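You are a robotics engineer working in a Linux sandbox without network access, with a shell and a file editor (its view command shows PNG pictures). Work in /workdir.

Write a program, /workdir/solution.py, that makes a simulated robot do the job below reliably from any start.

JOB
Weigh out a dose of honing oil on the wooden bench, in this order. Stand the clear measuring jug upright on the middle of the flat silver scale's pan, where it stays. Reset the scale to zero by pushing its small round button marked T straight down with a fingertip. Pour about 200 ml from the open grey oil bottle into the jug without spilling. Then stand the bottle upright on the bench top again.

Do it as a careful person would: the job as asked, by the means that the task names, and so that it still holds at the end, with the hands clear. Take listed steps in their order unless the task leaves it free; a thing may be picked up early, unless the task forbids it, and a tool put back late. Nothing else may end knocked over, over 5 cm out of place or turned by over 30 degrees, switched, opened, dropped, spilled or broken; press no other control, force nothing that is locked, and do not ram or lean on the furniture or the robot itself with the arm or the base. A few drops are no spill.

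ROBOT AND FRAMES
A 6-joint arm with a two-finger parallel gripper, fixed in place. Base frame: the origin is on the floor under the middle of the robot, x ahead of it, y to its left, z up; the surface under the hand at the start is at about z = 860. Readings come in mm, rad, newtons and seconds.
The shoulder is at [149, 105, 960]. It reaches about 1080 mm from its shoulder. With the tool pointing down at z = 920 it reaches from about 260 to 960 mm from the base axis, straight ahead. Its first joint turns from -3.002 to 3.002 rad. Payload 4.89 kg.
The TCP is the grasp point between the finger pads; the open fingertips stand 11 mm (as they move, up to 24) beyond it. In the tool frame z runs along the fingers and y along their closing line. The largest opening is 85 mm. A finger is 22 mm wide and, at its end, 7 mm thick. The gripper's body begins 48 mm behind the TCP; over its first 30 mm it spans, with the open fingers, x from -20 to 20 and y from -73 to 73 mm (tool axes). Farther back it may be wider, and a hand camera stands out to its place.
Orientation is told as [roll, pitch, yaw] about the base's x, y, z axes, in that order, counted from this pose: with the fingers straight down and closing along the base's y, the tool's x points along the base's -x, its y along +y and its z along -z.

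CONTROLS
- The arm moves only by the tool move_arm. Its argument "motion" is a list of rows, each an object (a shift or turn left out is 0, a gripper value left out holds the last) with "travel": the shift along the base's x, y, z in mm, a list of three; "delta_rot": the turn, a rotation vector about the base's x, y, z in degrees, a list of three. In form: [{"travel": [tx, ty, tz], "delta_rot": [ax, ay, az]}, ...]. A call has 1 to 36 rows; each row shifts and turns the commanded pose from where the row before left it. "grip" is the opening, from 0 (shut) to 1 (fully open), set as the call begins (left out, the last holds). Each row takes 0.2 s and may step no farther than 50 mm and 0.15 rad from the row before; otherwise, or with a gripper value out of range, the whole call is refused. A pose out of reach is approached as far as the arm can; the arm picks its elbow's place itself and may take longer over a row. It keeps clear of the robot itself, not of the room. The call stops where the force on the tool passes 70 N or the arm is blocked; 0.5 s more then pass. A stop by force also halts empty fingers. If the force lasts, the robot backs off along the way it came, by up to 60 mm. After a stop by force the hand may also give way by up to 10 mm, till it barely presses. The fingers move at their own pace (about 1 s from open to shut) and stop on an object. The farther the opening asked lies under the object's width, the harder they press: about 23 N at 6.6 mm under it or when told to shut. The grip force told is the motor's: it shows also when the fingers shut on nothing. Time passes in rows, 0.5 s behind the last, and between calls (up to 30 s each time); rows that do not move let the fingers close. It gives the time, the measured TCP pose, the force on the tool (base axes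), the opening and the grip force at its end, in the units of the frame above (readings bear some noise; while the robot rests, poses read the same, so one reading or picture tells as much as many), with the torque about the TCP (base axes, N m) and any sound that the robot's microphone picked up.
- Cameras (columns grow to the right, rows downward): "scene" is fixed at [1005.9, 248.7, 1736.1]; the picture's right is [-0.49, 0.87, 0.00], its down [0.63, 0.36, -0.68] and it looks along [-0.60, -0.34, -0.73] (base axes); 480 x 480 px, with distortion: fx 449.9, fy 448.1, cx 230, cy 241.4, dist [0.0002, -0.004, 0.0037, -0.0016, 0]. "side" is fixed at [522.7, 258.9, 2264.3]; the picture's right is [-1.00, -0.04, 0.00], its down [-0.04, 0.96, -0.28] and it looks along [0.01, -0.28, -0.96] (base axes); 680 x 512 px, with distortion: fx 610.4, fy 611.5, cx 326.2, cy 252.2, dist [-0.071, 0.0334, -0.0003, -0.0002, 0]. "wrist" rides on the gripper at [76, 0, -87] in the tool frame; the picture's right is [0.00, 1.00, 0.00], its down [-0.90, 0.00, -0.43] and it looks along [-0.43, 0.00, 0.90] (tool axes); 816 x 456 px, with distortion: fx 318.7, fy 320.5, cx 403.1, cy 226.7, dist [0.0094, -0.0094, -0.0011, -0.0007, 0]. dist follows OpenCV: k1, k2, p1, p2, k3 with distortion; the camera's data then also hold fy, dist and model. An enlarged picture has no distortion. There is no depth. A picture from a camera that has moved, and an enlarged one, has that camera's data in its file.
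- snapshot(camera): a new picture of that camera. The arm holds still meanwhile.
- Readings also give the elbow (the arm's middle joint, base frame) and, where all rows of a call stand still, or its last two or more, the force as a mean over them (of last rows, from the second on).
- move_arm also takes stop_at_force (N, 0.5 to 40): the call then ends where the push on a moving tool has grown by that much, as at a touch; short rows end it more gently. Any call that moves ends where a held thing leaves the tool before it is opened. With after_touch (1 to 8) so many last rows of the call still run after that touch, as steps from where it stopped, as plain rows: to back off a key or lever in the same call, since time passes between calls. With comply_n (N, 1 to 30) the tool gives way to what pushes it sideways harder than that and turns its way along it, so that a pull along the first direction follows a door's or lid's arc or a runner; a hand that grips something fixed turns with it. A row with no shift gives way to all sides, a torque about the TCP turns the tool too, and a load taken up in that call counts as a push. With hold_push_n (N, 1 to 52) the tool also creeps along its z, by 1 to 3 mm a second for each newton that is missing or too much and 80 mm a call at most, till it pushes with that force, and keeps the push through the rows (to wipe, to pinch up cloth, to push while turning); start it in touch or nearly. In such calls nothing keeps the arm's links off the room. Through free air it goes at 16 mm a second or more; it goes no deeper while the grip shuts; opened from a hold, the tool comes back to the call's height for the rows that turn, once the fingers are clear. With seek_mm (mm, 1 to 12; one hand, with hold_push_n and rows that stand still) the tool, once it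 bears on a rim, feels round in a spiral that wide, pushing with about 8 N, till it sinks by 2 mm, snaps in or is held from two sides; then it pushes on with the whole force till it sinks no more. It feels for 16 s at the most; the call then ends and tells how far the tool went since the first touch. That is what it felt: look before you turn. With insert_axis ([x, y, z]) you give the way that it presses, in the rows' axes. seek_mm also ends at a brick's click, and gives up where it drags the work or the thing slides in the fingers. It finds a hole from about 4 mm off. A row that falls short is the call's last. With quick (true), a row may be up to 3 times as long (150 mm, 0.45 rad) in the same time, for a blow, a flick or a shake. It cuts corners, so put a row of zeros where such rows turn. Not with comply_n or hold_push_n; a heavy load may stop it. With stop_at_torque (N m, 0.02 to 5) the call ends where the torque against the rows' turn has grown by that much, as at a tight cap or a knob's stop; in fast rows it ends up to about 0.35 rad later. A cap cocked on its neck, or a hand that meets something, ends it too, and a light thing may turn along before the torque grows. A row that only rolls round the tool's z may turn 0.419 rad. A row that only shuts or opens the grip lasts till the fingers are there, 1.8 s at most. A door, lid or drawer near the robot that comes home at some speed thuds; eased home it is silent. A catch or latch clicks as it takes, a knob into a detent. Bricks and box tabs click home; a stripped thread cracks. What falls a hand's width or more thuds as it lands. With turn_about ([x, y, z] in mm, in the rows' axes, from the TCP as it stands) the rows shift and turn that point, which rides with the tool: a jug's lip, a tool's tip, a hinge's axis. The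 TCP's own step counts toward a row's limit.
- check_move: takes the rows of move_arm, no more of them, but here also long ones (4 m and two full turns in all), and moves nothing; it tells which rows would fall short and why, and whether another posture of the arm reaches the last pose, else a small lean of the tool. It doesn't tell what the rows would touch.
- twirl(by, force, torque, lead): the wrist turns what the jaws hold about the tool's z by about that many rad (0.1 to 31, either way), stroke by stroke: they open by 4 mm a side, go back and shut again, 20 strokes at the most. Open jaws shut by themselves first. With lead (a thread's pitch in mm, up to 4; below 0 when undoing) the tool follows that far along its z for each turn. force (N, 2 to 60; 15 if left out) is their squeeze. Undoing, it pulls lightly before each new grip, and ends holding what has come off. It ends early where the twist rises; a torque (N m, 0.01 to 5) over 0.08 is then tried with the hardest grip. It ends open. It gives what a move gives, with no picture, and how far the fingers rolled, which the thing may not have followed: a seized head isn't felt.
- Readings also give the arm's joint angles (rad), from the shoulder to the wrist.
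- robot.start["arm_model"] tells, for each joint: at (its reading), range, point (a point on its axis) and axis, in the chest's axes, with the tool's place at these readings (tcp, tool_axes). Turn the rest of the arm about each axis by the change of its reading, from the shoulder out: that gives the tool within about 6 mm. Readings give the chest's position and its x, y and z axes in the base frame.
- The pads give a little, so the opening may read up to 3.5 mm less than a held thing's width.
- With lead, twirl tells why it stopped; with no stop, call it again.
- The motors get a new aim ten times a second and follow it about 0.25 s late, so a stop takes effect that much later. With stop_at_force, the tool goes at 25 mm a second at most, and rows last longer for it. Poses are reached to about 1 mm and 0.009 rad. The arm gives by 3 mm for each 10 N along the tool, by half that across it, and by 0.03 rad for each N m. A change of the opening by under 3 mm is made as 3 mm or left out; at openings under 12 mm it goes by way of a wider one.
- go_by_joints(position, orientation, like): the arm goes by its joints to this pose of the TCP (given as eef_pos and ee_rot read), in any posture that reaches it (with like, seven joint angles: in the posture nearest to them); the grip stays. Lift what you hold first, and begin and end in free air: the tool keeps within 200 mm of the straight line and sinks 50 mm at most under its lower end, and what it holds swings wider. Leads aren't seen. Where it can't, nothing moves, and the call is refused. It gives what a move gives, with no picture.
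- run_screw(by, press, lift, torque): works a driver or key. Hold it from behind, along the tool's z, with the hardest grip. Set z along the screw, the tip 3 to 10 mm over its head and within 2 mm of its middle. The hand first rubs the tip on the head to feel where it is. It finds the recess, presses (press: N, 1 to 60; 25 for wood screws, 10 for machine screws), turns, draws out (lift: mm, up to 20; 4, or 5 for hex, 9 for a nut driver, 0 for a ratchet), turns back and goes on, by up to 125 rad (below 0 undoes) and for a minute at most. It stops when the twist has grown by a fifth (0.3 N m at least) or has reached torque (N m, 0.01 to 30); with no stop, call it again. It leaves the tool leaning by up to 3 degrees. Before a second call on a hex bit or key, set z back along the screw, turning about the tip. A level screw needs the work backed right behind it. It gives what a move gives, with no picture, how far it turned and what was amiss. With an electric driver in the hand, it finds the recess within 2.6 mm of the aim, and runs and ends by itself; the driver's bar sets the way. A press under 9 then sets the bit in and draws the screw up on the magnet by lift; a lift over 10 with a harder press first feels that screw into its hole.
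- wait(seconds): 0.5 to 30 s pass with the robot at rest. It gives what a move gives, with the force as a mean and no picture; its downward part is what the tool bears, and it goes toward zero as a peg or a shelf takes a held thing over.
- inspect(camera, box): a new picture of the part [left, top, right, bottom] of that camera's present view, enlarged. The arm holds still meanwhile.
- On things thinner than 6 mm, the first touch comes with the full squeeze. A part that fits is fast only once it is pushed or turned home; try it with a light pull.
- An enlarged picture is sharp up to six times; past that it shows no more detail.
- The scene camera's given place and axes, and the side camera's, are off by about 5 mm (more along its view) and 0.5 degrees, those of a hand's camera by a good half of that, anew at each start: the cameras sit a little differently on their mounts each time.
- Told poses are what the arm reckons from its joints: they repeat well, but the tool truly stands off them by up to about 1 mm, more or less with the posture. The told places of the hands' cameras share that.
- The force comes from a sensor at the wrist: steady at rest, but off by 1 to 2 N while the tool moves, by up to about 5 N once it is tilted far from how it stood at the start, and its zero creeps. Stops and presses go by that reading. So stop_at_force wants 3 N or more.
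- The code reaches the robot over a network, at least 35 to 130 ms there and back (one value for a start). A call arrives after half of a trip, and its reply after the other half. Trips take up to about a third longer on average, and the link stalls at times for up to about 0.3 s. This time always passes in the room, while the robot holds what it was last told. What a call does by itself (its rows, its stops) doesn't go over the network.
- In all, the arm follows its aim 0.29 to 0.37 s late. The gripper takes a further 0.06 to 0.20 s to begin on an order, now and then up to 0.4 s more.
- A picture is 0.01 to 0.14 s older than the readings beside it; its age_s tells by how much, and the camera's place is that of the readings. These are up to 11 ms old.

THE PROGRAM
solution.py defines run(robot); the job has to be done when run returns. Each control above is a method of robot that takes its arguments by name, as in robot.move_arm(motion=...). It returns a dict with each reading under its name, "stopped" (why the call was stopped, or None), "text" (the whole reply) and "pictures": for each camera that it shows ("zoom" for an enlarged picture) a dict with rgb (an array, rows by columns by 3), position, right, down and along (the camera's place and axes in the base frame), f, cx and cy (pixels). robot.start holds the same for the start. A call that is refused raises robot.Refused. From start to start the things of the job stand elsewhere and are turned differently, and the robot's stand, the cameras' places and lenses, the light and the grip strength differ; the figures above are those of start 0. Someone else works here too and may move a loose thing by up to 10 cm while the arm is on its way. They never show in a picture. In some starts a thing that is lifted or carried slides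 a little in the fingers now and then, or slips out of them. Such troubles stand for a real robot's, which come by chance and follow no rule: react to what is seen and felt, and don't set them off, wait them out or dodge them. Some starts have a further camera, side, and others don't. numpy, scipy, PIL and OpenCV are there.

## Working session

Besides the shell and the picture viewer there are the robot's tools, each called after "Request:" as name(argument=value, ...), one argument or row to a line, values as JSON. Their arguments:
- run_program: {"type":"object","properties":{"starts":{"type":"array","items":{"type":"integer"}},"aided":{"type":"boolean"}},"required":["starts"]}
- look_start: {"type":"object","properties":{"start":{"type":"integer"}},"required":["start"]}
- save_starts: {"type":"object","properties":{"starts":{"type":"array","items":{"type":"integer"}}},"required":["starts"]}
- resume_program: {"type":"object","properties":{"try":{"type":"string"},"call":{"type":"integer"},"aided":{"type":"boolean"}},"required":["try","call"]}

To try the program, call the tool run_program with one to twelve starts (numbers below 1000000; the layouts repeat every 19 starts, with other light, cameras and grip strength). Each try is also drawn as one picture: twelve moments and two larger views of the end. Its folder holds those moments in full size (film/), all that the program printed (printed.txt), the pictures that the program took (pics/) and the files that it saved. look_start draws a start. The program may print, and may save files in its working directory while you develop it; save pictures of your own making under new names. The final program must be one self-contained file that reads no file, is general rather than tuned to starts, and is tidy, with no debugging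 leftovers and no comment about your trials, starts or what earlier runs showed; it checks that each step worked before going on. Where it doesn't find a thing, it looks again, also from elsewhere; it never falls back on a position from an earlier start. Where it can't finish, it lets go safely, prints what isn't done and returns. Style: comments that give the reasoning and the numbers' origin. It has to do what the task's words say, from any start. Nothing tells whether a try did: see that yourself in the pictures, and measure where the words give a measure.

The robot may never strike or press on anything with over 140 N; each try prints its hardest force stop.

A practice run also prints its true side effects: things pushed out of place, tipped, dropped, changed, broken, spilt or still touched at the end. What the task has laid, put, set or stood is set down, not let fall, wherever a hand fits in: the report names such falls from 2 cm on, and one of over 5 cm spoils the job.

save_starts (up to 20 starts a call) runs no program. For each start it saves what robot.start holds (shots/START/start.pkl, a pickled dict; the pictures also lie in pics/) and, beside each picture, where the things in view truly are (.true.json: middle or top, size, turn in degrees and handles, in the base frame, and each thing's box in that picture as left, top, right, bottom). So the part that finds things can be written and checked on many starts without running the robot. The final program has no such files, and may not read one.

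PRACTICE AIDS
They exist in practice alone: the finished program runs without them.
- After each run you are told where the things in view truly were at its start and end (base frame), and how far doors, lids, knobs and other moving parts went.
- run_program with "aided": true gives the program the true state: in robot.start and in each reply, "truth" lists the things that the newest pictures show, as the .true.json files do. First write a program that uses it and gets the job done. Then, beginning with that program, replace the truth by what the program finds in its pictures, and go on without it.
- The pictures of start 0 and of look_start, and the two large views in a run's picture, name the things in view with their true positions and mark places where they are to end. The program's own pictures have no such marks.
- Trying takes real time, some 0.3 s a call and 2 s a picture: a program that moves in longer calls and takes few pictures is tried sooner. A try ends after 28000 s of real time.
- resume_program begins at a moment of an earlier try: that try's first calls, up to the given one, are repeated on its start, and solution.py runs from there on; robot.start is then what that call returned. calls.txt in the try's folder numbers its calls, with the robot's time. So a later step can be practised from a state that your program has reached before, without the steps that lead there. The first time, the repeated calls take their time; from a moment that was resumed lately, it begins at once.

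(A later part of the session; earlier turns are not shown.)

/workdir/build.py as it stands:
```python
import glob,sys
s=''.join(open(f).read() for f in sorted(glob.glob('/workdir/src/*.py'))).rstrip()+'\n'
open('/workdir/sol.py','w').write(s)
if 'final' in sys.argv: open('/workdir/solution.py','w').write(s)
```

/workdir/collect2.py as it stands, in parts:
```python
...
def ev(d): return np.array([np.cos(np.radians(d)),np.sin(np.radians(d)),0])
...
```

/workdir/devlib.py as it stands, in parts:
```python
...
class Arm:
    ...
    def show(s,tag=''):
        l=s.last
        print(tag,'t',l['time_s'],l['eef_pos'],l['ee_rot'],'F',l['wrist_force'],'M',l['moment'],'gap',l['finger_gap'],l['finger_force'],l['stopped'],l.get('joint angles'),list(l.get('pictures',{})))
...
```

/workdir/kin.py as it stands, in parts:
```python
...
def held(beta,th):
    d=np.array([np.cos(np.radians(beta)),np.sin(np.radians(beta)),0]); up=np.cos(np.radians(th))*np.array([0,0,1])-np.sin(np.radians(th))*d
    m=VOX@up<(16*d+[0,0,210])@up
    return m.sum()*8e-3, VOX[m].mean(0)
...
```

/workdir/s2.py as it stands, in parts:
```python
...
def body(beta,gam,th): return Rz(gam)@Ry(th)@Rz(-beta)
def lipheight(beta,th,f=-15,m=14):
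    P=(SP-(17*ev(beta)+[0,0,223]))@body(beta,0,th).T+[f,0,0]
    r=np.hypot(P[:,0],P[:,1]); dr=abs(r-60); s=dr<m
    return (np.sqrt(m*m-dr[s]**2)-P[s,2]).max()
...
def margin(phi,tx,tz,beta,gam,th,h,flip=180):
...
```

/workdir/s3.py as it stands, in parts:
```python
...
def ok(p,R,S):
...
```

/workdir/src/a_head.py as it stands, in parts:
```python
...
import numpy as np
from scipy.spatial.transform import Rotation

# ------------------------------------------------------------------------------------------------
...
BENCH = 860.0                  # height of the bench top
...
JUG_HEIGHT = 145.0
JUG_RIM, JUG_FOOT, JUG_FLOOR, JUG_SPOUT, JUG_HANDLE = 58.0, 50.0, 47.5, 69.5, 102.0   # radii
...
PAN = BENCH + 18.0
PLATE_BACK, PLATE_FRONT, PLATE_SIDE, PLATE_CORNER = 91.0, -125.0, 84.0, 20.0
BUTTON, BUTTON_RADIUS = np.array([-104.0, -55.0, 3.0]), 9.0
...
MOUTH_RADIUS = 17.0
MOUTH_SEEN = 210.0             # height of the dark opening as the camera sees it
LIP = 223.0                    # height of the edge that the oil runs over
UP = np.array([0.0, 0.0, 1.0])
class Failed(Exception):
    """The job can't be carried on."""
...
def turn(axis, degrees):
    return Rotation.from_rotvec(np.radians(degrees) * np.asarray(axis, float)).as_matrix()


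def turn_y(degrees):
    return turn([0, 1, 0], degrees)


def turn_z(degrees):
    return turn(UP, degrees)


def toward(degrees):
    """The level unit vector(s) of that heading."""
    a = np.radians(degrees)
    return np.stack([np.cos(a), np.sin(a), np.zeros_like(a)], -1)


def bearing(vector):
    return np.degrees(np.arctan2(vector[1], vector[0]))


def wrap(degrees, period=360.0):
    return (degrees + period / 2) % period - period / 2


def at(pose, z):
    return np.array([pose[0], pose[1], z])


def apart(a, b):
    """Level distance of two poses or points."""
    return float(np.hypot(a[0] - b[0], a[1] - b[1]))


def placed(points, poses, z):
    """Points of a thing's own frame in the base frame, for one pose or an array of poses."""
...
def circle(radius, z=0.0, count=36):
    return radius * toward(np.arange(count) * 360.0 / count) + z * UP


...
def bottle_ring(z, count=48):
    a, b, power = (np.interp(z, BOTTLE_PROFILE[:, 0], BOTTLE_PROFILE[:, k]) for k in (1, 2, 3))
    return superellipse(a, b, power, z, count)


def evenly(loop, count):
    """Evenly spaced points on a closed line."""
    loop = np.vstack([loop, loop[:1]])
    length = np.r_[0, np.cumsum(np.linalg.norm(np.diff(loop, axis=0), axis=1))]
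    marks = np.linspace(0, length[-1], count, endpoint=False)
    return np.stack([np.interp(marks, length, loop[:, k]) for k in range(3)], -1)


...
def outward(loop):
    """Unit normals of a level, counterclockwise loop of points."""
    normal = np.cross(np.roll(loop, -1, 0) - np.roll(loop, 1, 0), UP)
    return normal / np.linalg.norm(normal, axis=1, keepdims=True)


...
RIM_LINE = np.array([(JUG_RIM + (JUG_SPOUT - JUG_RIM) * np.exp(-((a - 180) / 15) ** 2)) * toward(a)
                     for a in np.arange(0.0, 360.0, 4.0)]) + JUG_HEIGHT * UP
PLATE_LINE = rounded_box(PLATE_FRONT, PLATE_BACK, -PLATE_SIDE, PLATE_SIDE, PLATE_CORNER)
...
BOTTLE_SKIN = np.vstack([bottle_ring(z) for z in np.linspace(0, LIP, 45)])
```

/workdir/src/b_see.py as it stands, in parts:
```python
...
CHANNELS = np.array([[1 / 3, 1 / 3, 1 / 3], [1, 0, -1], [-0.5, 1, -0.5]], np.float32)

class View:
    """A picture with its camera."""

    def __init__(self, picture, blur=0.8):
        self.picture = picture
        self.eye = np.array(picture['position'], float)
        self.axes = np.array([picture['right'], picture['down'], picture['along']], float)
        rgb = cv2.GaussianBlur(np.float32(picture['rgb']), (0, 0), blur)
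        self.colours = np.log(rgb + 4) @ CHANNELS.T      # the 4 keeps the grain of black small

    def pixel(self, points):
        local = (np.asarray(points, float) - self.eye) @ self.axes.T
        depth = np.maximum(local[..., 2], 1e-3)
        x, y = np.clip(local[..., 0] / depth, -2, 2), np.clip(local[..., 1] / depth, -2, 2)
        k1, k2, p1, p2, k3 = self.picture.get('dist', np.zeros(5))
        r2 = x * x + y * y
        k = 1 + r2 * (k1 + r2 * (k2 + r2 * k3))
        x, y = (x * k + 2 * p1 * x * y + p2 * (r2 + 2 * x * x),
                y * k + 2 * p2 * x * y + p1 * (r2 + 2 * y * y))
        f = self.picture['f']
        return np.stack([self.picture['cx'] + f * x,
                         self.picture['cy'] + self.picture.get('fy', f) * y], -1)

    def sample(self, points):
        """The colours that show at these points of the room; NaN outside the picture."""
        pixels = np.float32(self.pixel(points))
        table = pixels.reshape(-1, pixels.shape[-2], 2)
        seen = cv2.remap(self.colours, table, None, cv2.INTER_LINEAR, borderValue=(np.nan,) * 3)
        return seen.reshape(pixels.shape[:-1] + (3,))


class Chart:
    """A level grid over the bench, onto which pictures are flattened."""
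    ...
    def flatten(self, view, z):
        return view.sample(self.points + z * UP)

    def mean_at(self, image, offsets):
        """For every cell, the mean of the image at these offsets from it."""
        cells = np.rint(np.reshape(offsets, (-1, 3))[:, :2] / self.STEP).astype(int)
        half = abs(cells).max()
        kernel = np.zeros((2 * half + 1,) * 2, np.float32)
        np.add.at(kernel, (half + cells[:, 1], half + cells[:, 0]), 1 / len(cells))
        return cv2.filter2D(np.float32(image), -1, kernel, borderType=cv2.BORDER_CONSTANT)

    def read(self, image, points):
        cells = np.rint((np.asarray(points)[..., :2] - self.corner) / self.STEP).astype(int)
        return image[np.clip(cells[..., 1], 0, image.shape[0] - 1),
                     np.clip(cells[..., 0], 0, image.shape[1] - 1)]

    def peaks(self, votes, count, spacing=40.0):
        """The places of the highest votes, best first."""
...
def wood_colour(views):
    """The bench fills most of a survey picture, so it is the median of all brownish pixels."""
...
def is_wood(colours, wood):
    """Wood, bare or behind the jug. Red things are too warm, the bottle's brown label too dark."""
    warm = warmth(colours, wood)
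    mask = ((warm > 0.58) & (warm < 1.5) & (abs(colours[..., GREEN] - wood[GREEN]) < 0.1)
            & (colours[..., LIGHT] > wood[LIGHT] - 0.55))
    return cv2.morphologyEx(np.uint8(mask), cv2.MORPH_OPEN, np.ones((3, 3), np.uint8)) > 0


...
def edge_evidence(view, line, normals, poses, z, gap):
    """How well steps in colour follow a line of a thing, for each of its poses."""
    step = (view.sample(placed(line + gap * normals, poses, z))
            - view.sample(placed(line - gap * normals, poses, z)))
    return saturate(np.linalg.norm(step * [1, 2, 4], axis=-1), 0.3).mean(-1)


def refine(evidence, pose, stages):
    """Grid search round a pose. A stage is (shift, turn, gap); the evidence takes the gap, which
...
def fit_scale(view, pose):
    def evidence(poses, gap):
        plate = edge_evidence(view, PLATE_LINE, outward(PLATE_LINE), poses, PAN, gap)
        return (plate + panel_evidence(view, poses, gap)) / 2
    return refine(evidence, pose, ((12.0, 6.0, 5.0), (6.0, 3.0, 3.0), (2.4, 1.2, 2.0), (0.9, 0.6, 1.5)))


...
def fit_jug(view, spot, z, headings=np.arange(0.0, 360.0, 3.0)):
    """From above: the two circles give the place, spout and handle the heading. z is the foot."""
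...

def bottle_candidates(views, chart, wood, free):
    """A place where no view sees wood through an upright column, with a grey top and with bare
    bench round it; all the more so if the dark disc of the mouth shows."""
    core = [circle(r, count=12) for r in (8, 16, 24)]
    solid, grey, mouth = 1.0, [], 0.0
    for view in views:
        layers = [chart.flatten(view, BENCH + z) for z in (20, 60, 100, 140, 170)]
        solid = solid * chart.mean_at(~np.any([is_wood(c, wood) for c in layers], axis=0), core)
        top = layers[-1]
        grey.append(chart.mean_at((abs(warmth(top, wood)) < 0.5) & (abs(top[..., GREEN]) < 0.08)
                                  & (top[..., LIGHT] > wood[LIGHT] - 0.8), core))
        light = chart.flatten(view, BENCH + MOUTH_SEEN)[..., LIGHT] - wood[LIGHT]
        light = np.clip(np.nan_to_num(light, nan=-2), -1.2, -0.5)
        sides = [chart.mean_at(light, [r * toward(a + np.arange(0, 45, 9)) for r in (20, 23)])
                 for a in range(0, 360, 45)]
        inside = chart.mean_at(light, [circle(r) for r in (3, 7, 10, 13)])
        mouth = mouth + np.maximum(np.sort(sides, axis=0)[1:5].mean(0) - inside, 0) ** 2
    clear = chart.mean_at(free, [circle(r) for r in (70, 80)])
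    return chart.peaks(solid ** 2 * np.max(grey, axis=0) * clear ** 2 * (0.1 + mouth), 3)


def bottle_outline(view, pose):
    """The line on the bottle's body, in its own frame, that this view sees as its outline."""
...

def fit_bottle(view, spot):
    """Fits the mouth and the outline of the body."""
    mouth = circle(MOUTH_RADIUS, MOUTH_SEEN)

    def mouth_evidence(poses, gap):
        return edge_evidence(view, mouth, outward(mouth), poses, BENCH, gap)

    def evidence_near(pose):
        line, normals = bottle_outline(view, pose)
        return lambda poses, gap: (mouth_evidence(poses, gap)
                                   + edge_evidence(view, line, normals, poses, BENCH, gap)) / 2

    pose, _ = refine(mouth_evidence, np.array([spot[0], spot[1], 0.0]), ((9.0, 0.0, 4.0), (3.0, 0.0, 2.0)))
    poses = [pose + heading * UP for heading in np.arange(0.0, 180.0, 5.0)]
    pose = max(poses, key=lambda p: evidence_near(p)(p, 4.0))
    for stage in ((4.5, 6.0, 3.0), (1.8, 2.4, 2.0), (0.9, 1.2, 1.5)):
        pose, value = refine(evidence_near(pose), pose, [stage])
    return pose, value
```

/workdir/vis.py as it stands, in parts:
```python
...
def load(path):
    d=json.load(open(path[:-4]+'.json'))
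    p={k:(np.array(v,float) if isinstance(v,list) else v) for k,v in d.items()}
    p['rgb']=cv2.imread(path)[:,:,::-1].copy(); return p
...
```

View /workdir/v/a.png

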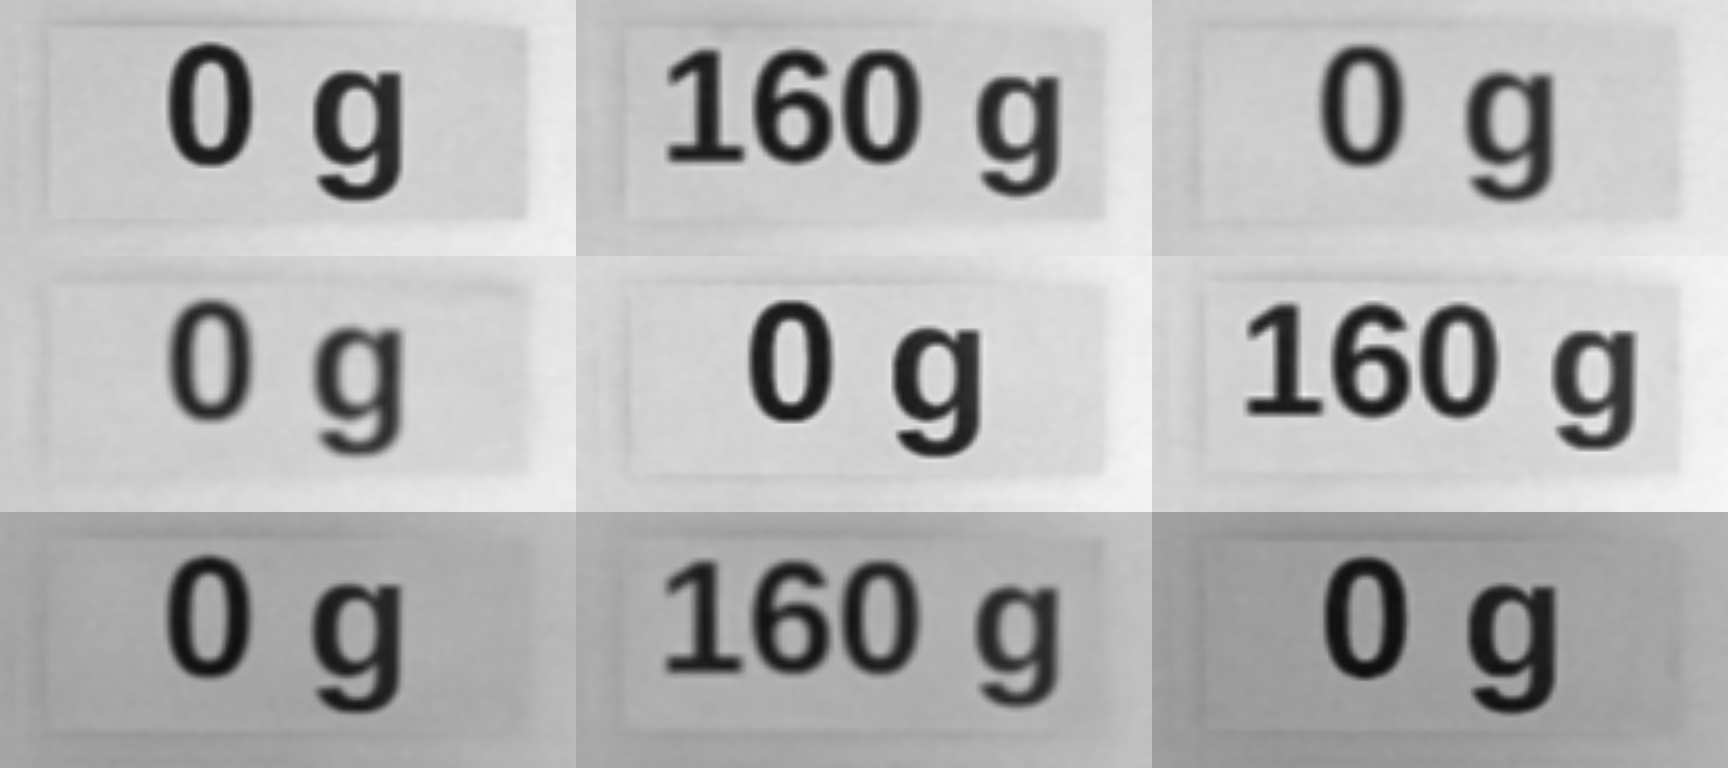

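```bash
cd /workdir && python s3.py | head -20; cat > t9.py <<'E'
from s3 import *
print([(th,int(held(40,th)[0])) for th in range(30,95,5)],len(VOX)*8e-3)
far=np.array([5000,5000,0.])
for pan in [(590,-180),(645,-180),(704,-80),(718,-206),(768,-241),(816,-130)]:
  S=np.array([*pan,878.]); print(pan)
  for beta,gam in((-40,-20),(-40,-10),(-40,0),(-50,-10),(-50,10),(40,20),(50,10),(60,-20)):
    o=''
    for th in (0,15,30,45,55,66,76,86,95):
        H=max(25,lipheight(beta,max(th,55),m=18)); Rb=body(beta,gam,th)
        o55=S+[0,0,145+H]-15*ev(gam)-body(beta,gam,max(th,55))@(17*ev(beta)+[0,0,223])
        if th<55: o55[2]=885+(o55[2]-885)*th/55
        R=Rb@Ry(-70)@Rz(180)@R0; p=o55+Rb@[-20,0,130]; q=ik(p,R)
        o+=' | %s'%ok(p,R,S)+(' %.1f %.1f %.1f'%(q[2],q[4],q[5]) if q is not None else '')
    print(beta,gam,o,[round(margin(20,-20,130,beta,gam,th,max(25,lipheight(beta,th,m=18)))[0]) for th in(66,76,86)])
E
python t9.py
```

```text
180 20 heading -180..170
 0 rrrrrrr[-]-sssssss--666nnss[s]s+++++++rr
 1 rrrrr----s[s]ssss--666nnnsssjj[j]jjjjjrr
 2 +---------ssss[s]ssnnnnnnnns++++++[+]+++
 3 rrrrrrrrrssssss[s]--666+++sss+++++r[r]rr
 4 --------ssss[n]nnnrrrrrn++++++++[j]jjj--
 5 +rrrrrr----sss[s]ss--66nnnnsss++++[+]+++
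 6 jjjj--sssssssn[n]nnnnnn+++++++++++[j]jjj
 7 rrrrrrr[-]sssssss-6666+++ss[s]+jjjjjjrrr
 8 ---[-]-----ssssss--6nnn[n]nss++++jjj++++
 9 -[-][-]------sssssnnnnn[r][n]nn++++++++jjj++
10 +----[-]----ssssssnnnnnnn[n]n+++++++++++
11 --------s[s]sssss-nnnnnnns+++[+]jjjj++++
12 rrr----ssssss--66[6]nnnsss++++jjjjjjj[r]
13 rrrrrrrr[-]sssssss--666+++ss[s]++++++rrr
14 rrrrrrrrsss[s]sss--666+++sss+jj[j]jjrrrr
15 -------[-]-ssssnnnnrrrrrn++[+]+++++++++-
16 jj-----sssssss[n]nnnnnnn+++++++++j[j]jjj
17 rrrr-----[s]sssss--66nnnnss++[+]+jjj++++
18 [-]--------ssssss-nn[n]nnnnss+++++++++++
[(30, 1018), (35, 1016), (40, 1011), (45, 1001), (50, 984), (55, 959), (60, 926), (65, 879), (70, 809), (75, 699), (80, 567), (85, 432), (90, 300)] 1023.7760000000001
(590, -180)
-40 -20  | + 2.5 0.6 0.5 | + 2.4 0.6 1.2 | + 2.2 0.7 1.7 | + 2.0 0.9 1.9 | + 1.9 1.0 2.1 | + 1.8 1.1 2.2 | + 1.7 1.1 2.2 | + 1.6 1.2 2.3 | + 1.5 1.2 2.4 [9, 12, 8]
-40 -10  | + 2.4 0.7 0.5 | + 2.3 0.7 1.0 | + 2.1 0.8 1.4 | + 1.9 0.9 1.7 | + 1.8 1.0 1.9 | + 1.7 1.1 2.0 | + 1.6 1.2 2.1 | + 1.5 1.3 2.2 | + 1.4 1.3 2.3 [6, 9, 11]
-40 0  | + 2.2 0.8 0.4 | + 2.1 0.8 0.8 | + 2.0 0.9 1.2 | + 1.8 1.0 1.5 | + 1.7 1.1 1.7 | + 1.6 1.2 1.8 | + 1.5 1.3 2.0 | + 1.4 1.4 2.1 | + 1.3 1.4 2.2 [3, 7, 9]
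-50 -10  | + 2.3 0.8 0.4 | + 2.2 0.8 0.8 | + 2.0 0.8 1.2 | + 1.8 0.9 1.5 | + 1.7 1.0 1.7 | + 1.6 1.1 1.8 | + 1.5 1.2 1.9 | + 1.4 1.2 2.1 | + 1.4 1.3 2.2 [10, 10, 6]
-50 10  | + 1.9 0.9 0.3 | + 1.8 1.0 0.6 | + 1.7 1.0 1.0 | + 1.5 1.1 1.3 | + 1.4 1.2 1.4 | + 1.4 1.3 1.6 | + 1.3 1.4 1.7 | + 1.2 1.4 1.9 | + 1.1 1.5 2.0 [6, 10, 9]
40 20  | n 2.9 0.4 2.0 | n 2.7 0.8 2.3 | + 2.5 1.2 2.4 | + 2.3 1.6 2.4 | + 2.2 1.8 2.4 | + 2.2 2.0 2.4 | + 2.1 2.1 2.4 | + 2.0 2.3 2.4 | + 2.0 2.4 2.5 [9, 12, 8]
50 10  | n 3.0 0.8 2.8 | n 2.8 1.4 2.8 | + 2.6 1.8 2.8 | + 2.4 2.0 2.8 | + 2.2 2.2 2.8 | + 2.2 2.3 2.8 | + 2.1 2.4 2.8 | + 2.0 2.5 2.8 | s 1.9 2.5 2.9 [10, 10, 6]
60 -20  | s 2.6 2.8 -2.0 | s 2.4 2.7 -2.1 | s 2.2 2.6 -2.2 | s 2.0 2.5 -2.2 | j 1.9 2.5 -2.3 | - 1.8 2.5 -2.3 | - 1.7 2.4 -2.4 | - 1.6 2.4 -2.4 | - 1.5 2.4 -2.4 [9, 13, 8]
(645, -180)
-40 -20  | + 2.6 0.4 1.0 | + 2.4 0.6 1.6 | + 2.2 0.7 1.9 | + 2.0 0.9 2.1 | + 1.8 0.9 2.2 | + 1.7 1.0 2.3 | + 1.6 1.1 2.3 | + 1.4 1.1 2.4 | + 1.3 1.2 2.5 [9, 12, 8]
-40 -10  | + 2.4 0.5 0.7 | + 2.2 0.6 1.2 | + 2.1 0.8 1.6 | + 1.8 0.9 1.8 | + 1.7 1.0 2.0 | + 1.6 1.1 2.1 | + 1.5 1.2 2.2 | + 1.3 1.2 2.3 | + 1.2 1.3 2.3 [6, 9, 11]
-40 0  | + 2.2 0.6 0.5 | + 2.1 0.7 1.0 | + 1.9 0.8 1.4 | + 1.7 1.0 1.6 | + 1.6 1.1 1.8 | + 1.4 1.2 1.9 | + 1.3 1.3 2.0 | + 1.2 1.3 2.1 | + 1.1 1.4 2.2 [3, 7, 9]
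-50 -10  | + 2.3 0.6 0.5 | + 2.1 0.7 1.0 | + 1.9 0.8 1.4 | + 1.7 0.9 1.6 | + 1.6 1.0 1.8 | + 1.5 1.0 1.9 | + 1.4 1.1 2.0 | + 1.3 1.2 2.1 | + 1.2 1.2 2.2 [10, 10, 6]
-50 10  | + 1.9 0.8 0.3 | + 1.7 0.9 0.7 | + 1.6 1.0 1.0 | + 1.4 1.1 1.3 | + 1.3 1.1 1.5 | + 1.2 1.2 1.6 | + 1.1 1.3 1.8 | + 1.0 1.4 1.9 | + 0.9 1.4 2.0 [6, 10, 9]
40 20  | n 2.8 0.6 2.6 | n 2.6 1.0 2.5 | + 2.4 1.4 2.5 | + 2.2 1.7 2.5 | + 2.1 1.9 2.5 | + 2.0 2.0 2.5 | + 2.0 2.1 2.5 | + 1.9 2.3 2.5 | + 1.8 2.4 2.5 [9, 12, 8]
50 10  | n 2.9 1.3 3.0 | n 2.6 1.6 2.9 | + 2.4 1.9 2.9 | + 2.2 2.1 2.9 | + 2.1 2.2 2.9 | + 2.0 2.3 2.8 | + 2.0 2.4 2.8 | + 1.9 2.5 2.9 | s 1.8 2.5 2.9 [10, 10, 6]
60 -20  | s 2.5 2.8 -2.0 | s 2.3 2.7 -2.1 | s 2.1 2.6 -2.2 | s 1.9 2.5 -2.2 | j 1.7 2.5 -2.3 | - 1.6 2.5 -2.3 | - 1.5 2.4 -2.3 | - 1.4 2.4 -2.4 | - 1.3 2.4 -2.4 [9, 13, 8]
(704, -80)
-40 -20  | n 2.8 0.4 2.1 | + 2.5 0.6 2.3 | + 2.3 0.7 2.4 | + 2.0 0.9 2.4 | + 1.8 0.9 2.5 | + 1.7 1.0 2.5 | + 1.6 1.0 2.5 | + 1.5 1.0 2.6 | + 1.3 1.1 2.6 [9, 12, 8]
-40 -10  | s 2.6 0.4 1.3 | + 2.4 0.5 1.8 | + 2.1 0.7 2.0 | + 1.9 0.9 2.1 | + 1.7 0.9 2.2 | + 1.6 1.0 2.3 | + 1.5 1.1 2.4 | + 1.3 1.1 2.4 | + 1.2 1.2 2.5 [6, 9, 11]
-40 0  | + 2.4 0.5 0.8 | + 2.2 0.6 1.4 | + 2.0 0.7 1.7 | + 1.8 0.9 1.9 | + 1.6 1.0 2.0 | + 1.5 1.1 2.1 | + 1.4 1.2 2.2 | + 1.2 1.2 2.3 | + 1.1 1.3 2.4 [3, 7, 9]
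-50 -10  | + 2.4 0.4 1.0 | + 2.3 0.5 1.4 | + 2.0 0.7 1.7 | + 1.8 0.8 1.9 | + 1.7 0.9 2.0 | + 1.6 0.9 2.1 | + 1.4 1.0 2.2 | + 1.3 1.0 2.3 | + 1.2 1.1 2.3 [10, 10, 6]
-50 10  | + 2.0 0.7 0.5 | + 1.9 0.7 0.9 | + 1.7 0.8 1.2 | + 1.5 1.0 1.5 | + 1.4 1.0 1.7 | + 1.3 1.1 1.8 | + 1.2 1.2 1.9 | + 1.0 1.3 2.0 | + 0.9 1.3 2.1 [6, 10, 9]
40 20  | n 2.8 1.0 2.9 | + 2.6 1.4 2.8 | + 2.4 1.7 2.8 | + 2.1 1.9 2.8 | + 2.0 2.0 2.8 | + 1.9 2.1 2.7 | + 1.8 2.2 2.8 | + 1.7 2.3 2.8 | + 1.6 2.4 2.8 [9, 12, 8]
50 10  | n 2.7 1.9 -3.0 | 6 2.5 2.0 -3.1 | 6 2.3 2.2 -3.1 | 6 2.1 2.3 -3.1 | 6 1.9 2.3 -3.1 | 6 1.9 2.4 -3.1 | 6 1.8 2.4 -3.1 | 6 1.7 2.4 -3.1 | 6 1.5 2.5 -3.1 [10, 10, 6]
60 -20  | s 2.2 2.8 -1.4 | s 2.0 2.7 -1.6 | s 1.8 2.6 -1.8 | - 1.6 2.5 -1.9 | j 1.4 2.4 -2.0 | - 1.3 2.4 -2.1 | - 1.2 2.3 -2.1 | - 1.1 2.3 -2.2 | - 1.0 2.3 -2.3 [9, 13, 8]
(718, -206)
-40 -20  | s 2.6 0.3 1.6 | + 2.3 0.5 1.9 | + 2.1 0.7 2.1 | + 1.8 0.9 2.2 | + 1.6 0.9 2.3 | + 1.5 1.0 2.3 | + 1.4 1.1 2.4 | + 1.2 1.1 2.4 | + 1.1 1.1 2.5 [9, 12, 8]
-40 -10  | + 2.3 0.4 1.0 | + 2.2 0.6 1.5 | + 1.9 0.7 1.8 | + 1.7 0.9 1.9 | + 1.5 1.0 2.1 | + 1.4 1.1 2.1 | + 1.2 1.1 2.2 | + 1.1 1.2 2.3 | + 0.9 1.3 2.4 [6, 9, 11]
-40 0  | + 2.1 0.5 0.7 | + 1.9 0.6 1.2 | + 1.7 0.8 1.5 | + 1.5 0.9 1.7 | + 1.3 1.0 1.9 | + 1.2 1.1 2.0 | + 1.1 1.2 2.1 | + 0.9 1.3 2.2 | + 0.7 1.4 2.3 [3, 7, 9]
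-50 -10  | + 2.2 0.5 0.8 | + 2.0 0.6 1.2 | + 1.8 0.7 1.5 | + 1.6 0.8 1.7 | + 1.4 0.9 1.9 | + 1.3 1.0 2.0 | + 1.2 1.1 2.1 | + 1.0 1.1 2.2 | + 0.9 1.2 2.2 [10, 10, 6]
-50 10  | + 1.7 0.7 0.4 | + 1.6 0.8 0.8 | + 1.4 0.9 1.1 | + 1.2 1.0 1.4 | + 1.0 1.1 1.5 | + 0.9 1.2 1.7 | + 0.8 1.3 1.8 | + 0.6 1.4 1.9 | + 0.4 1.4 2.1 [6, 10, 9]
40 20  | + 2.6 0.8 2.8 | + 2.4 1.1 2.7 | + 2.3 1.4 2.6 | + 2.1 1.7 2.5 | + 1.9 1.9 2.5 | + 1.9 2.0 2.5 | + 1.8 2.2 2.5 | + 1.7 2.3 2.5 | + 1.6 2.4 2.5 [9, 12, 8]
50 10  | n 2.6 1.5 3.1 | 6 2.4 1.7 3.0 | + 2.2 1.9 2.9 | + 2.1 2.1 2.9 | + 1.9 2.2 2.9 | + 1.8 2.3 2.8 | + 1.8 2.4 2.8 | + 1.7 2.5 2.9 | s 1.6 2.5 2.9 [10, 10, 6]
60 -20  | s 2.3 2.7 -2.2 | s 2.1 2.6 -2.2 | s 1.9 2.6 -2.2 | s 1.7 2.5 -2.3 | j 1.5 2.5 -2.3 | - 1.4 2.5 -2.3 | - 1.3 2.4 -2.4 | - 1.2 2.4 -2.4 | - 1.0 2.4 -2.4 [9, 13, 8]
(768, -241)
-40 -20  | s 2.4 0.4 1.9 | + 2.2 0.6 2.0 | + 1.9 0.7 2.1 | + 1.6 0.9 2.2 | + 1.4 0.9 2.3 | + 1.3 1.0 2.3 | + 1.1 1.1 2.4 | + 1.0 1.1 2.5 | + 0.8 1.1 2.5 [9, 12, 8]
-40 -10  | s 2.2 0.4 1.3 | + 2.0 0.5 1.6 | + 1.8 0.7 1.8 | + 1.5 0.9 2.0 | + 1.3 1.0 2.1 | + 1.1 1.1 2.2 | + 1.0 1.1 2.2 | + 0.8 1.2 2.3 | + 0.5 1.2 2.4 [6, 9, 11]
-40 0  | + 2.0 0.5 0.8 | + 1.8 0.6 1.3 | + 1.6 0.8 1.5 | + 1.3 0.9 1.8 | + 1.1 1.0 1.9 | + 1.0 1.1 2.0 | + 0.8 1.2 2.1 | + 0.6 1.3 2.2 | r 0.1 1.4 2.3 [3, 7, 9]
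-50 -10  | + 2.0 0.4 0.9 | + 1.9 0.6 1.3 | + 1.6 0.7 1.6 | + 1.4 0.8 1.8 | + 1.2 0.9 1.9 | + 1.0 1.0 2.0 | + 0.9 1.1 2.1 | + 0.7 1.1 2.2 | + 0.5 1.2 2.3 [10, 10, 6]
-50 10  | + 1.5 0.7 0.5 | + 1.4 0.8 0.8 | + 1.2 0.9 1.2 | + 0.9 1.0 1.4 | + 0.7 1.1 1.6 | + 0.6 1.2 1.7 | r 0.3 1.3 1.8 | r | r [6, 10, 9]
40 20  | + 2.4 0.9 2.9 | + 2.3 1.2 2.7 | + 2.1 1.5 2.6 | + 1.9 1.7 2.5 | + 1.8 1.9 2.5 | + 1.7 2.0 2.5 | + 1.6 2.1 2.5 | + 1.5 2.3 2.5 | + 1.4 2.4 2.5 [9, 12, 8]
50 10  | 6 2.5 1.5 3.1 | 6 2.3 1.7 3.0 | + 2.1 1.9 2.9 | + 1.9 2.1 2.9 | + 1.8 2.2 2.8 | + 1.7 2.3 2.8 | + 1.6 2.4 2.8 | + 1.5 2.5 2.8 | s 1.4 2.5 2.8 [10, 10, 6]
60 -20  | s 2.2 2.7 -2.3 | s 2.0 2.6 -2.3 | s 1.8 2.6 -2.3 | s 1.5 2.5 -2.3 | j 1.4 2.5 -2.4 | - 1.2 2.5 -2.4 | - 1.1 2.5 -2.4 | - 1.0 2.4 -2.4 | - 0.8 2.4 -2.5 [9, 13, 8]
(816, -130)
-40 -20  | + 2.5 0.5 2.5 | + 2.3 0.7 2.5 | + 2.0 0.8 2.5 | + 1.7 0.9 2.5 | + 1.5 0.9 2.5 | + 1.4 1.0 2.6 | + 1.2 1.0 2.6 | + 1.0 1.0 2.6 | + 0.8 1.0 2.7 [9, 12, 8]
-40 -10  | s 2.4 0.4 1.9 | + 2.1 0.6 2.0 | + 1.9 0.7 2.1 | + 1.6 0.9 2.2 | + 1.4 0.9 2.3 | + 1.2 1.0 2.3 | + 1.0 1.1 2.4 | + 0.8 1.1 2.5 | + 0.6 1.1 2.5 [6, 9, 11]
-40 0  | s 2.2 0.4 1.3 | + 2.0 0.5 1.6 | + 1.7 0.7 1.8 | + 1.4 0.9 2.0 | + 1.2 1.0 2.1 | + 1.0 1.1 2.1 | + 0.9 1.1 2.2 | + 0.6 1.2 2.3 | r 0.3 1.3 2.4 [3, 7, 9]
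-50 -10  | s 2.2 0.4 1.4 | + 2.0 0.5 1.7 | + 1.8 0.7 1.9 | + 1.5 0.8 2.0 | + 1.3 0.8 2.1 | + 1.1 0.9 2.2 | + 1.0 1.0 2.2 | + 0.8 1.0 2.3 | + 0.6 1.0 2.4 [10, 10, 6]
-50 10  | + 1.7 0.6 0.6 | + 1.6 0.7 1.0 | + 1.3 0.8 1.3 | + 1.1 0.9 1.6 | + 0.9 1.0 1.7 | + 0.7 1.1 1.8 | + 0.5 1.2 1.9 | r | r [6, 10, 9]
40 20  | 6 2.4 1.2 3.0 | + 2.3 1.4 2.9 | + 2.1 1.7 2.8 | + 1.8 1.9 2.7 | + 1.7 2.0 2.7 | + 1.6 2.1 2.7 | + 1.5 2.2 2.7 | + 1.4 2.3 2.7 | + 1.3 2.4 2.8 [9, 12, 8]
50 10  | 6 2.4 1.9 -3.0 | 6 2.2 2.0 -3.1 | 6 2.0 2.1 3.1 | 6 1.8 2.2 3.1 | 6 1.6 2.3 3.1 | 6 1.6 2.4 3.1 | 6 1.5 2.4 3.1 | 6 1.3 2.5 3.1 | 6 1.2 2.5 3.1 [10, 10, 6]
60 -20  | s 2.0 2.8 -1.8 | s 1.8 2.7 -1.9 | s 1.5 2.6 -2.0 | - 1.3 2.5 -2.0 | j 1.1 2.5 -2.1 | - 0.9 2.4 -2.2 | - 0.8 2.4 -2.2 | - 0.6 2.3 -2.3 | r 0.2 2.3 -2.3 [9, 13, 8]
```

```bash
cd /workdir && python - <<'E'
import pickle,numpy as np
for i in range(19):
    s=pickle.load(open(f'shots/{i}/start.pkl','rb'))
    m=s['arm_model']
    if i==0: print(m); print({k:v for k,v in s.items() if k not in('pictures','arm_model','text')})
    j=m['joints'] if isinstance(m,dict) and 'joints' in m else m
    print(i,s['chest position'],s['chest axes'][0],s['eef_pos'],j[0]['point'],j[1]['point'],list(s['pictures']),round(s['pictures']['wrist']['f']),s['pictures']['wrist']['rgb'].shape)
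E
```

```text
{'at': [-0.7025, -0.18466, 0.0, 1.35874, 1.17356, 1.56888, -0.70407], 'range': [[-2.96706, 2.96706], [-1.65806, 1.95477], [0.0, 0.0], [0.03491, 2.86234], [-1.15192, 4.76475], [-2.96706, 2.96706], [-3.05433, 3.05433]], 'point': [[60.0, 0.0, 0.0], [149.2, 105.3, 0.0], [149.2, 105.3, 0.0], [4.9, 55.8, 417.8], [280.9, -177.8, 569.3], [362.9, -80.9, 569.3], [439.4, -145.3, 469.2]], 'axis': [[0.0, 0.0, 1.0], [0.6461, 0.7632, 0.0], [0.0, 0.0, 0.0], [0.6461, 0.7632, 0.0], [-0.6461, -0.7632, 0.0], [-0.7632, 0.6461, 0.0004], [0.0009, 0.0017, -1.0]], 'slides': [False, False, False, False, False, False, False], 'tcp': [439.5, -145.1, 327.2], 'tool_axes': [[-1.0, -0.0016, -0.0009], [-0.0016, 1.0, 0.0017], [0.0009, 0.0017, -1.0]]}
{'stopped': None, 'time_s': 0.0, 'eef_pos': [439.5, -145.0, 1287.2], 'ee_rot': [0.002, -0.002, 0.002], 'wrist_force': [0.0, 0.0, 0.0], 'moment': [0.0, 0.0, 0.0], 'finger_gap': 85.1, 'finger_force': 0.0, 'joint angles': [-0.703, -0.185, 0.0, 1.358, 1.173, 1.569, -0.703], 'elbow': [5.0, 56.2, 1378.0], 'chest position': [-0.0, 0.1, 960.0], 'chest axes': [[1.0, 0.0004, 0.0], [-0.0004, 1.0, 0.0], [0.0, 0.0, 1.0]]}Traceback (most recent call last):
  File "<stdin>", line 7, in <module>
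KeyError: 0
```

```bash
cd /workdir && python - <<'E'
import pickle,numpy as np
for i in range(19):
    s=pickle.load(open(f'shots/{i}/start.pkl','rb'))
    m=s['arm_model']
    print(i,s['chest position'],s['chest axes'][0],s['eef_pos'],m['point'][0],m['point'][1],list(s['pictures']),round(s['pictures']['wrist']['f']),s['pictures']['wrist']['rgb'].shape)
E
```

```text
0 [-0.0, 0.1, 960.0] [1.0, 0.0004, 0.0] [439.5, -145.0, 1287.2] [60.0, 0.0, 0.0] [149.2, 105.3, 0.0] ['scene', 'wrist', 'side'] 319 (456, 816, 3)
1 [-0.0, 0.1, 960.1] [1.0, 0.0004, 0.0] [403.5, -249.9, 1265.1] [60.0, 0.0, 0.0] [172.2, 80.3, 0.0] ['scene', 'wrist', 'side'] 319 (456, 816, 3)
2 [-0.0, -0.0, 960.0] [1.0, 0.0004, 0.0] [359.4, -145.5, 1304.2] [60.0, 0.0, 0.0] [165.2, 89.3, 0.0] ['scene', 'wrist', 'side'] 319 (456, 816, 3)
3 [0.1, 0.1, 960.0] [1.0, 0.0004, 0.0] [436.3, 186.2, 1246.1] [60.0, 0.0, 0.0] [41.6, 136.8, 0.0] ['scene', 'wrist', 'side'] 319 (456, 816, 3)
4 [0.1, 0.0, 960.2] [1.0, 0.0004, 0.0] [367.1, 126.0, 1315.8] [60.0, 0.0, 0.0] [63.6, 138.0, 0.0] ['scene', 'wrist', 'side'] 319 (456, 816, 3)
5 [-0.1, 0.1, 960.1] [1.0, 0.0004, 0.0] [350.8, 166.5, 1309.9] [60.0, 0.0, 0.0] [45.2, 137.2, 0.0] ['scene', 'wrist', 'side'] 319 (456, 816, 3)
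6 [0.0, 0.0, 960.0] [1.0, 0.0004, 0.0] [189.3, -414.9, 1216.4] [60.0, 0.0, 0.0] [198.0, -1.4, 0.0] ['scene', 'wrist', 'side'] 319 (456, 816, 3)
7 [0.1, 0.3, 960.0] [1.0, 0.0, 0.0] [387.5, -21.9, 1313.1] [60.0, 0.0, 0.0] [124.7, 121.9, 0.0] ['scene', 'wrist', 'side'] 319 (456, 816, 3)
8 [-0.1, -0.1, 960.0] [1.0, 0.0004, 0.0] [305.9, -238.5, 1300.5] [60.0, 0.0, 0.0] [187.3, 53.4, 0.0] ['scene', 'wrist', 'side'] 319 (456, 816, 3)
9 [-0.1, -0.1, 960.0] [1.0, 0.0004, 0.0] [198.4, -333.7, 1270.7] [60.0, 0.0, 0.0] [198.0, 1.7, 0.0] ['scene', 'wrist', 'side'] 319 (456, 816, 3)
10 [-0.1, 0.1, 959.8] [1.0, 0.0004, 0.0] [365.5, 130.5, 1343.7] [60.0, 0.0, 0.0] [61.5, 138.0, 0.0] ['scene', 'wrist', 'side'] 319 (456, 816, 3)
11 [-0.1, -0.2, 960.0] [1.0, 0.0, 0.0] [387.1, 27.4, 1291.9] [60.0, 0.0, 0.0] [105.6, 130.3, 0.0] ['scene', 'wrist', 'side'] 319 (456, 816, 3)
12 [-0.0, 0.0, 960.1] [1.0, 0.0004, 0.0] [293.8, -372.1, 1324.4] [60.0, 0.0, 0.0] [193.7, 34.2, 0.0] ['scene', 'wrist', 'side'] 319 (456, 816, 3)
13 [0.1, 0.1, 959.9] [1.0, 0.0004, 0.0] [220.8, -419.4, 1237.1] [60.0, 0.0, 0.0] [197.7, 8.7, 0.0] ['scene', 'wrist', 'side'] 319 (456, 816, 3)
14 [0.2, 0.0, 960.1] [1.0, 0.0004, 0.0] [380.4, 76.3, 1339.2] [60.0, 0.0, 0.0] [85.6, 135.6, 0.0] ['scene', 'wrist', 'side'] 319 (456, 816, 3)
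15 [-0.1, -0.1, 959.9] [1.0, 0.0, 0.0] [387.9, -6.4, 1313.1] [60.0, 0.0, 0.0] [119.0, 124.8, 0.0] ['scene', 'wrist', 'side'] 319 (456, 816, 3)
16 [0.1, 0.2, 960.0] [1.0, 0.0004, 0.0] [352.4, 162.5, 1345.0] [60.0, 0.0, 0.0] [47.3, 137.4, 0.0] ['scene', 'wrist', 'side'] 319 (456, 816, 3)
17 [0.1, -0.1, 960.0] [1.0, 0.0004, 0.0] [380.5, -77.5, 1311.4] [60.0, 0.0, 0.0] [144.2, 109.3, 0.0] ['scene', 'wrist', 'side'] 319 (456, 816, 3)
18 [-0.2, 0.2, 960.0] [1.0, 0.0, 0.0] [325.3, -345.0, 1319.8] [60.0, 0.0, 0.0] [190.0, 46.4, 0.0] ['scene', 'wrist', 'side'] 319 (456, 816, 3)
```

```bash
cd /workdir && cat > src/d_arm.py <<'E'
# ------------------------------------------------------------------------------------------------
# The arm: a model of it to check paths with, and the calls that move it
# ------------------------------------------------------------------------------------------------
DOWNWARD = np.diag([-1.0, 1.0, -1.0])     # the tool's axes at zero roll, pitch and yaw
HAND_CAMERA = np.array([76.0, 0.0, -87.0])
CAMERA_PITCH = 25.5            # the hand camera looks toward the fingers by this much
SHUT_TIPS = 23.4               # shut fingertips stand this far beyond the TCP
CRUISE = BENCH + 290.0         # with the TCP this high, the hand clears even the bottle
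CLUTTER = 70.0                 # height taken for unknown things round the scale: trays and the like

# Link lengths, from robot.start['arm_model'].
SHOULDER = np.array([60.0, 0.0, 960.0])
UPPER_ARM, FOREARM, WRIST_OFFSET, WRIST_LINK, HAND_LENGTH = 425.0, 392.2, 134.2, 100.0, 242.0
# Elbow, middle and last wrist joint in rad: short of their stops, of a straight elbow or wrist,
# and of the folds at 2.76 where the arm meets itself.
JOINT_LOW, JOINT_HIGH = np.array([0.3, 0.35, -2.95]), np.array([2.66, 2.56, 2.95])
# Balls (x, y, z, radius in the tool's frame) that cover the finger links, body and camera.
HAND_BALLS = np.array([[0, y, z, 22] for y in (-52, 52) for z in (-10, -40, -65)]
                      + [[0, 0, -z, 46] for z in (110, 150, 195, 242, 265)]
                      + [[80, 0, -100, 26]], float)


def frame(rotation, position):
    result = np.eye(4)
    result[:3, :3], result[:3, 3] = rotation, position
    return result


def shifted(pose, shift):
    return frame(pose[:3, :3], pose[:3, 3] + shift)


def standing(pose, z):
    return frame(turn_z(pose[2]), at(pose, z))


def change(a, b):
    """The shift and the rotation vector (degrees) that lead from one frame to another."""
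    swing = Rotation.from_matrix(b[:3, :3] @ a[:3, :3].T).as_rotvec(degrees=True)
    return b[:3, 3] - a[:3, 3], swing


def subdivided(path, step, swing):
    """The same path in straight steps of at most that many mm and degrees."""
    fine = [path[0]]
    for a, b in zip(path, path[1:]):
        shift, axis = change(a, b)
        count = int(np.ceil(max(np.linalg.norm(shift) / step, np.linalg.norm(axis) / swing, 1e-6)))
        fine += [frame(turn(axis, k / count) @ a[:3, :3], a[:3, 3] + shift * k / count)
                 for k in range(1, count + 1)]
    return fine


def posture(tool):
    """Inverse kinematics, elbow up: the three joints that can run out of room and balls that
    cover hand, wrist and forearm. None if the pose is out of reach."""
    fingers = tool[:3, 2]
    centre = tool[:3, 3] - HAND_LENGTH * fingers - SHOULDER
    if np.hypot(*centre[:2]) < WRIST_OFFSET + 10:
        return None
    heading = bearing(centre) - np.degrees(np.arcsin(WRIST_OFFSET / np.hypot(*centre[:2])))
    out, side = toward(heading), toward(heading + 90)
    link = np.cross(side, fingers)
    link /= max(np.linalg.norm(link), 1e-9)
    wrist = centre + WRIST_LINK * link
    a, b = wrist @ out, wrist[2]
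    cosine = (a * a + b * b - UPPER_ARM ** 2 - FOREARM ** 2) / (2 * UPPER_ARM * FOREARM)
    if abs(cosine) > 1:
        return None
    bend = np.arccos(cosine)
    lean = np.arctan2(a, b) - np.arctan2(FOREARM * np.sin(bend), UPPER_ARM + FOREARM * cosine)
    roll = np.arctan2(np.cross(link, tool[:3, 0]) @ fingers, link @ tool[:3, 0])
    elbow = UPPER_ARM * (np.sin(lean) * out + np.cos(lean) * UP)
    cuff = wrist - WRIST_OFFSET * side
    links = ([wrist + d * link for d in (-50, 0, 20)] + [wrist - d * side for d in (60, 140)]
             + [cuff + share * (elbow - cuff) for share in (0.2, 0.4, 0.6, 0.8)])
    centres = np.vstack([HAND_BALLS[:, :3] @ tool[:3, :3].T + tool[:3, 3], links + SHOULDER])
    radii = np.r_[HAND_BALLS[:, 3], np.full(len(links), 52.0)]
    return np.array([bend, np.arccos(side @ fingers), roll]), centres, radii


def feasible(path, obstacles=None, margin=12.0, slack=0.0):
    """Whether the arm can follow the path, keeping `margin` from the obstacles' points and its
    wrist above the clutter, with `slack` rad to spare in its joints."""
    before = None
    for tool in subdivided(path, 35.0, 10.0):
        found = posture(tool)
        if found is None:
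            return False
        joints, centres, radii = found
        if (joints < JOINT_LOW + slack).any() or (joints > JOINT_HIGH - slack).any():
            return False
        if before is not None and abs(joints[2] - before[2]) > 1.0:     # across the roll's stop
            return False
        if (centres[:, 2] - radii)[radii > 30].min() < BENCH + CLUTTER:
            return False
        if obstacles is not None and (cdist(centres, obstacles).min(1) - radii).min() < margin:
            return False
        before = joints
    return True


def viewpoints(target, distance, yaws):
    """Tool frames from which the hand camera sees the target, the steepest views first. The
    fingers hide the picture's lower third, so the target is put 12 degrees above its middle."""
    for slant, yaw in itertools.product((4, 12, 20, 28, 36, -8), yaws):
        axes = turn_z(yaw) @ turn_y(CAMERA_PITCH - 12 - slant) @ DOWNWARD
        sight = np.sin(np.radians(slant)) * toward(yaw) - np.cos(np.radians(slant)) * UP
        tool = frame(axes, target - distance * sight - axes @ HAND_CAMERA)
        if tool[2, 3] >= CRUISE and feasible([tool], slack=0.1):
            yield tool


class Arm:
    def __init__(self, robot):
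        self.robot = robot
        self.reading = robot.start

    @property
    def tool(self):
        axes = Rotation.from_euler('xyz', self.reading['ee_rot']).as_matrix() @ DOWNWARD
        return frame(axes, self.reading['eef_pos'])

    @property
    def gap(self):
        return self.reading['finger_gap']

    def follow(self, path, step=45.0, swing=8.0, **options):
        """Goes from here through the frames, `step` mm and `swing` degrees a row at most.
        True if it got there, False if a force or a lost load stopped it."""
        fine = subdivided([self.tool] + list(path), step, swing)
        rows = [dict(travel=shift.tolist(), delta_rot=axis.tolist())
                for shift, axis in map(change, fine, fine[1:])]
        for first in range(0, len(rows), 36):
            self.reading = self.robot.move_arm(motion=rows[first:first + 36], **options)
            if self.reading['stopped']:
                return False
        if np.linalg.norm(change(self.tool, fine[-1])[0]) > 12:
            raise Failed('the arm fell short of a pose')
        return True

    def shift(self, shift, **options):
        return self.follow([shifted(self.tool, shift)], **options)

    def grip(self, opening):
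        self.reading = self.robot.move_arm(motion=[{}], grip=opening)

    def load(self):
        """The downward force on the tool at rest."""
        self.reading = self.robot.wait(seconds=0.5)
        return -self.reading['mean force'][2]

    def travel(self, target, **options):
        """Up to cruising height, across, and down to the target. Where the direct way would run
        a joint into its stop, the hand passes through its plain downward attitude."""
        first, last = (shifted(f, max(0.0, CRUISE - f[2, 3]) * UP) for f in (self.tool, target))
        middle = (first[:3, 3] + last[:3, 3]) / 2
        hub = np.array([520.0, middle[1], CRUISE + 50])
        detours = [[]] + [[frame(turn_z(yaw) @ DOWNWARD, spot)]
                          for spot in (middle, hub) for yaw in (0, -60, 60, -120)]
        detours += [[frame(turn_z(a) @ DOWNWARD, hub), frame(turn_z(b) @ DOWNWARD, hub)]
                    for a, b in ((60, -100), (-100, 60))]
        for detour in detours:
            if feasible([first, *detour, last], slack=-0.03):
                if not self.follow([first, *detour, last, target], **options):
                    raise Failed('the hand met something on its way')
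                return
        raise Failed('there is no way for the arm to a pose that it needs')


E
cat > src/e_plan.py <<'E'
# ------------------------------------------------------------------------------------------------
# Planning: grasps, routes for carried things, and the pour
# ------------------------------------------------------------------------------------------------
# Things are carried low, so that one that slips from the fingers lands on its foot.
CARRY = 24.0
# Outlines from above; z is how far that part's underside lies above the foot.
JUG_PRINT = np.vstack([circle(JUG_RIM, count=24), circle(30.0, count=8),
                       [[x, y, 29.0] for x in (75, JUG_HANDLE) for y in (-10, 10)]])
BOTTLE_PRINT = evenly(bottle_ring(100.0), 28) * [1, 1, 0]
JUG_SKIN = np.vstack([RIM_LINE[::2]] + [circle(JUG_FOOT + z / 18, z, 18) for z in (30, 60, 90, 120)]
                     + [[[x, 0, z] for x in (80, JUG_HANDLE) for z in (40, 90, 135)]])

# The neck is taken from above, across the bottle's thin side, at its very top.
NECK_GRASPS = [frame(turn_z(yaw) @ DOWNWARD, (LIP - 7) * UP) for yaw in (0, 180)]
# To pour, the body is taken from its narrow side, the fingers sloping down by 20 degrees so that
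# the wrist clears the bench. With the camera on top, it sees the bottle's mouth and the display.
SIDE_GRASP = frame(turn_y(-70) @ turn_z(180) @ DOWNWARD, [-20.0, 0.0, 130.0])
STAND_OFF = 85.0               # back along the fingers, till their tips are well clear of the body

# The bottle tips toward a corner, this far from its heading: only so does the camera see the
# display past it.
CORNER = -43.0
FIRST_TILT, LAST_TILT = 55.0, 96.0     # at 55 degrees, only a bottle over 93 % full would run
LIP_BEFORE_AXIS = 15.0         # the oil falls almost straight down, a little forward
RIM_CLEARANCE = 20.0           # covers the errors of sight and a small slide in the fingers


def rim_grasp(around, yaw):
    """The tool in the jug's frame, pinching the wall `around` degrees from the handle, 20 mm under
    the rim. It leans with the wall, which widens by 8.5 mm over the jug's height."""
    axes = turn(toward(around + 90), 3.35) @ turn_z(around + yaw) @ DOWNWARD
    return frame(axes, (JUG_RIM - 1.5) * toward(around) + (JUG_HEIGHT - 20) * UP)


def backed_off(tool, distance):
    return shifted(tool, -distance * tool[:3, 2])


class Ground:
    """What lies on the bench, as distances to each kind of thing, for planning routes."""

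    def __init__(self, chart, free, scale, bottle, tall):
        """`free` is where wood was seen. `tall` is the outline of what can't be passed over."""
        self.chart = chart
        plate = self.distance(self.filled(placed(PLATE_LINE, scale, 0)))
        own = self.distance(self.filled(placed(BOTTLE_PRINT, bottle, 0)))
        beyond = np.cumsum(free, axis=1) == 0          # before the bench's front edge
        unknown = ~free & ~beyond & (plate > 10) & (own > 10)
        # Stains and scratches are specks; things are not.
        unknown = cv2.morphologyEx(np.uint8(unknown), cv2.MORPH_OPEN, np.ones((6, 6), np.uint8))
        self.edge = self.distance(beyond)
        self.layers = [(plate, PAN - BENCH), (self.distance(unknown), CLUTTER),
                       (self.distance(self.filled(tall)) - 15, np.inf)]

    def filled(self, outline):
        cells = np.int32(np.rint((outline[:, :2] - self.chart.corner) / Chart.STEP))
        mask = np.zeros(self.chart.points.shape[:2], np.uint8)
        return cv2.fillConvexPoly(mask, cv2.convexHull(cells), 1)

    @staticmethod
    def distance(mask):
        return cv2.distanceTransform(np.uint8(mask == 0), cv2.DIST_L2, 5) * Chart.STEP

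    def room(self, outline, poses):
        """How far a thing that stands at these poses is from all else, and from the edge."""
        nearest = np.min([self.edge] + [distance for distance, _ in self.layers], axis=0)
        return self.chart.read(nearest, placed(outline, poses, 0)).min(-1)

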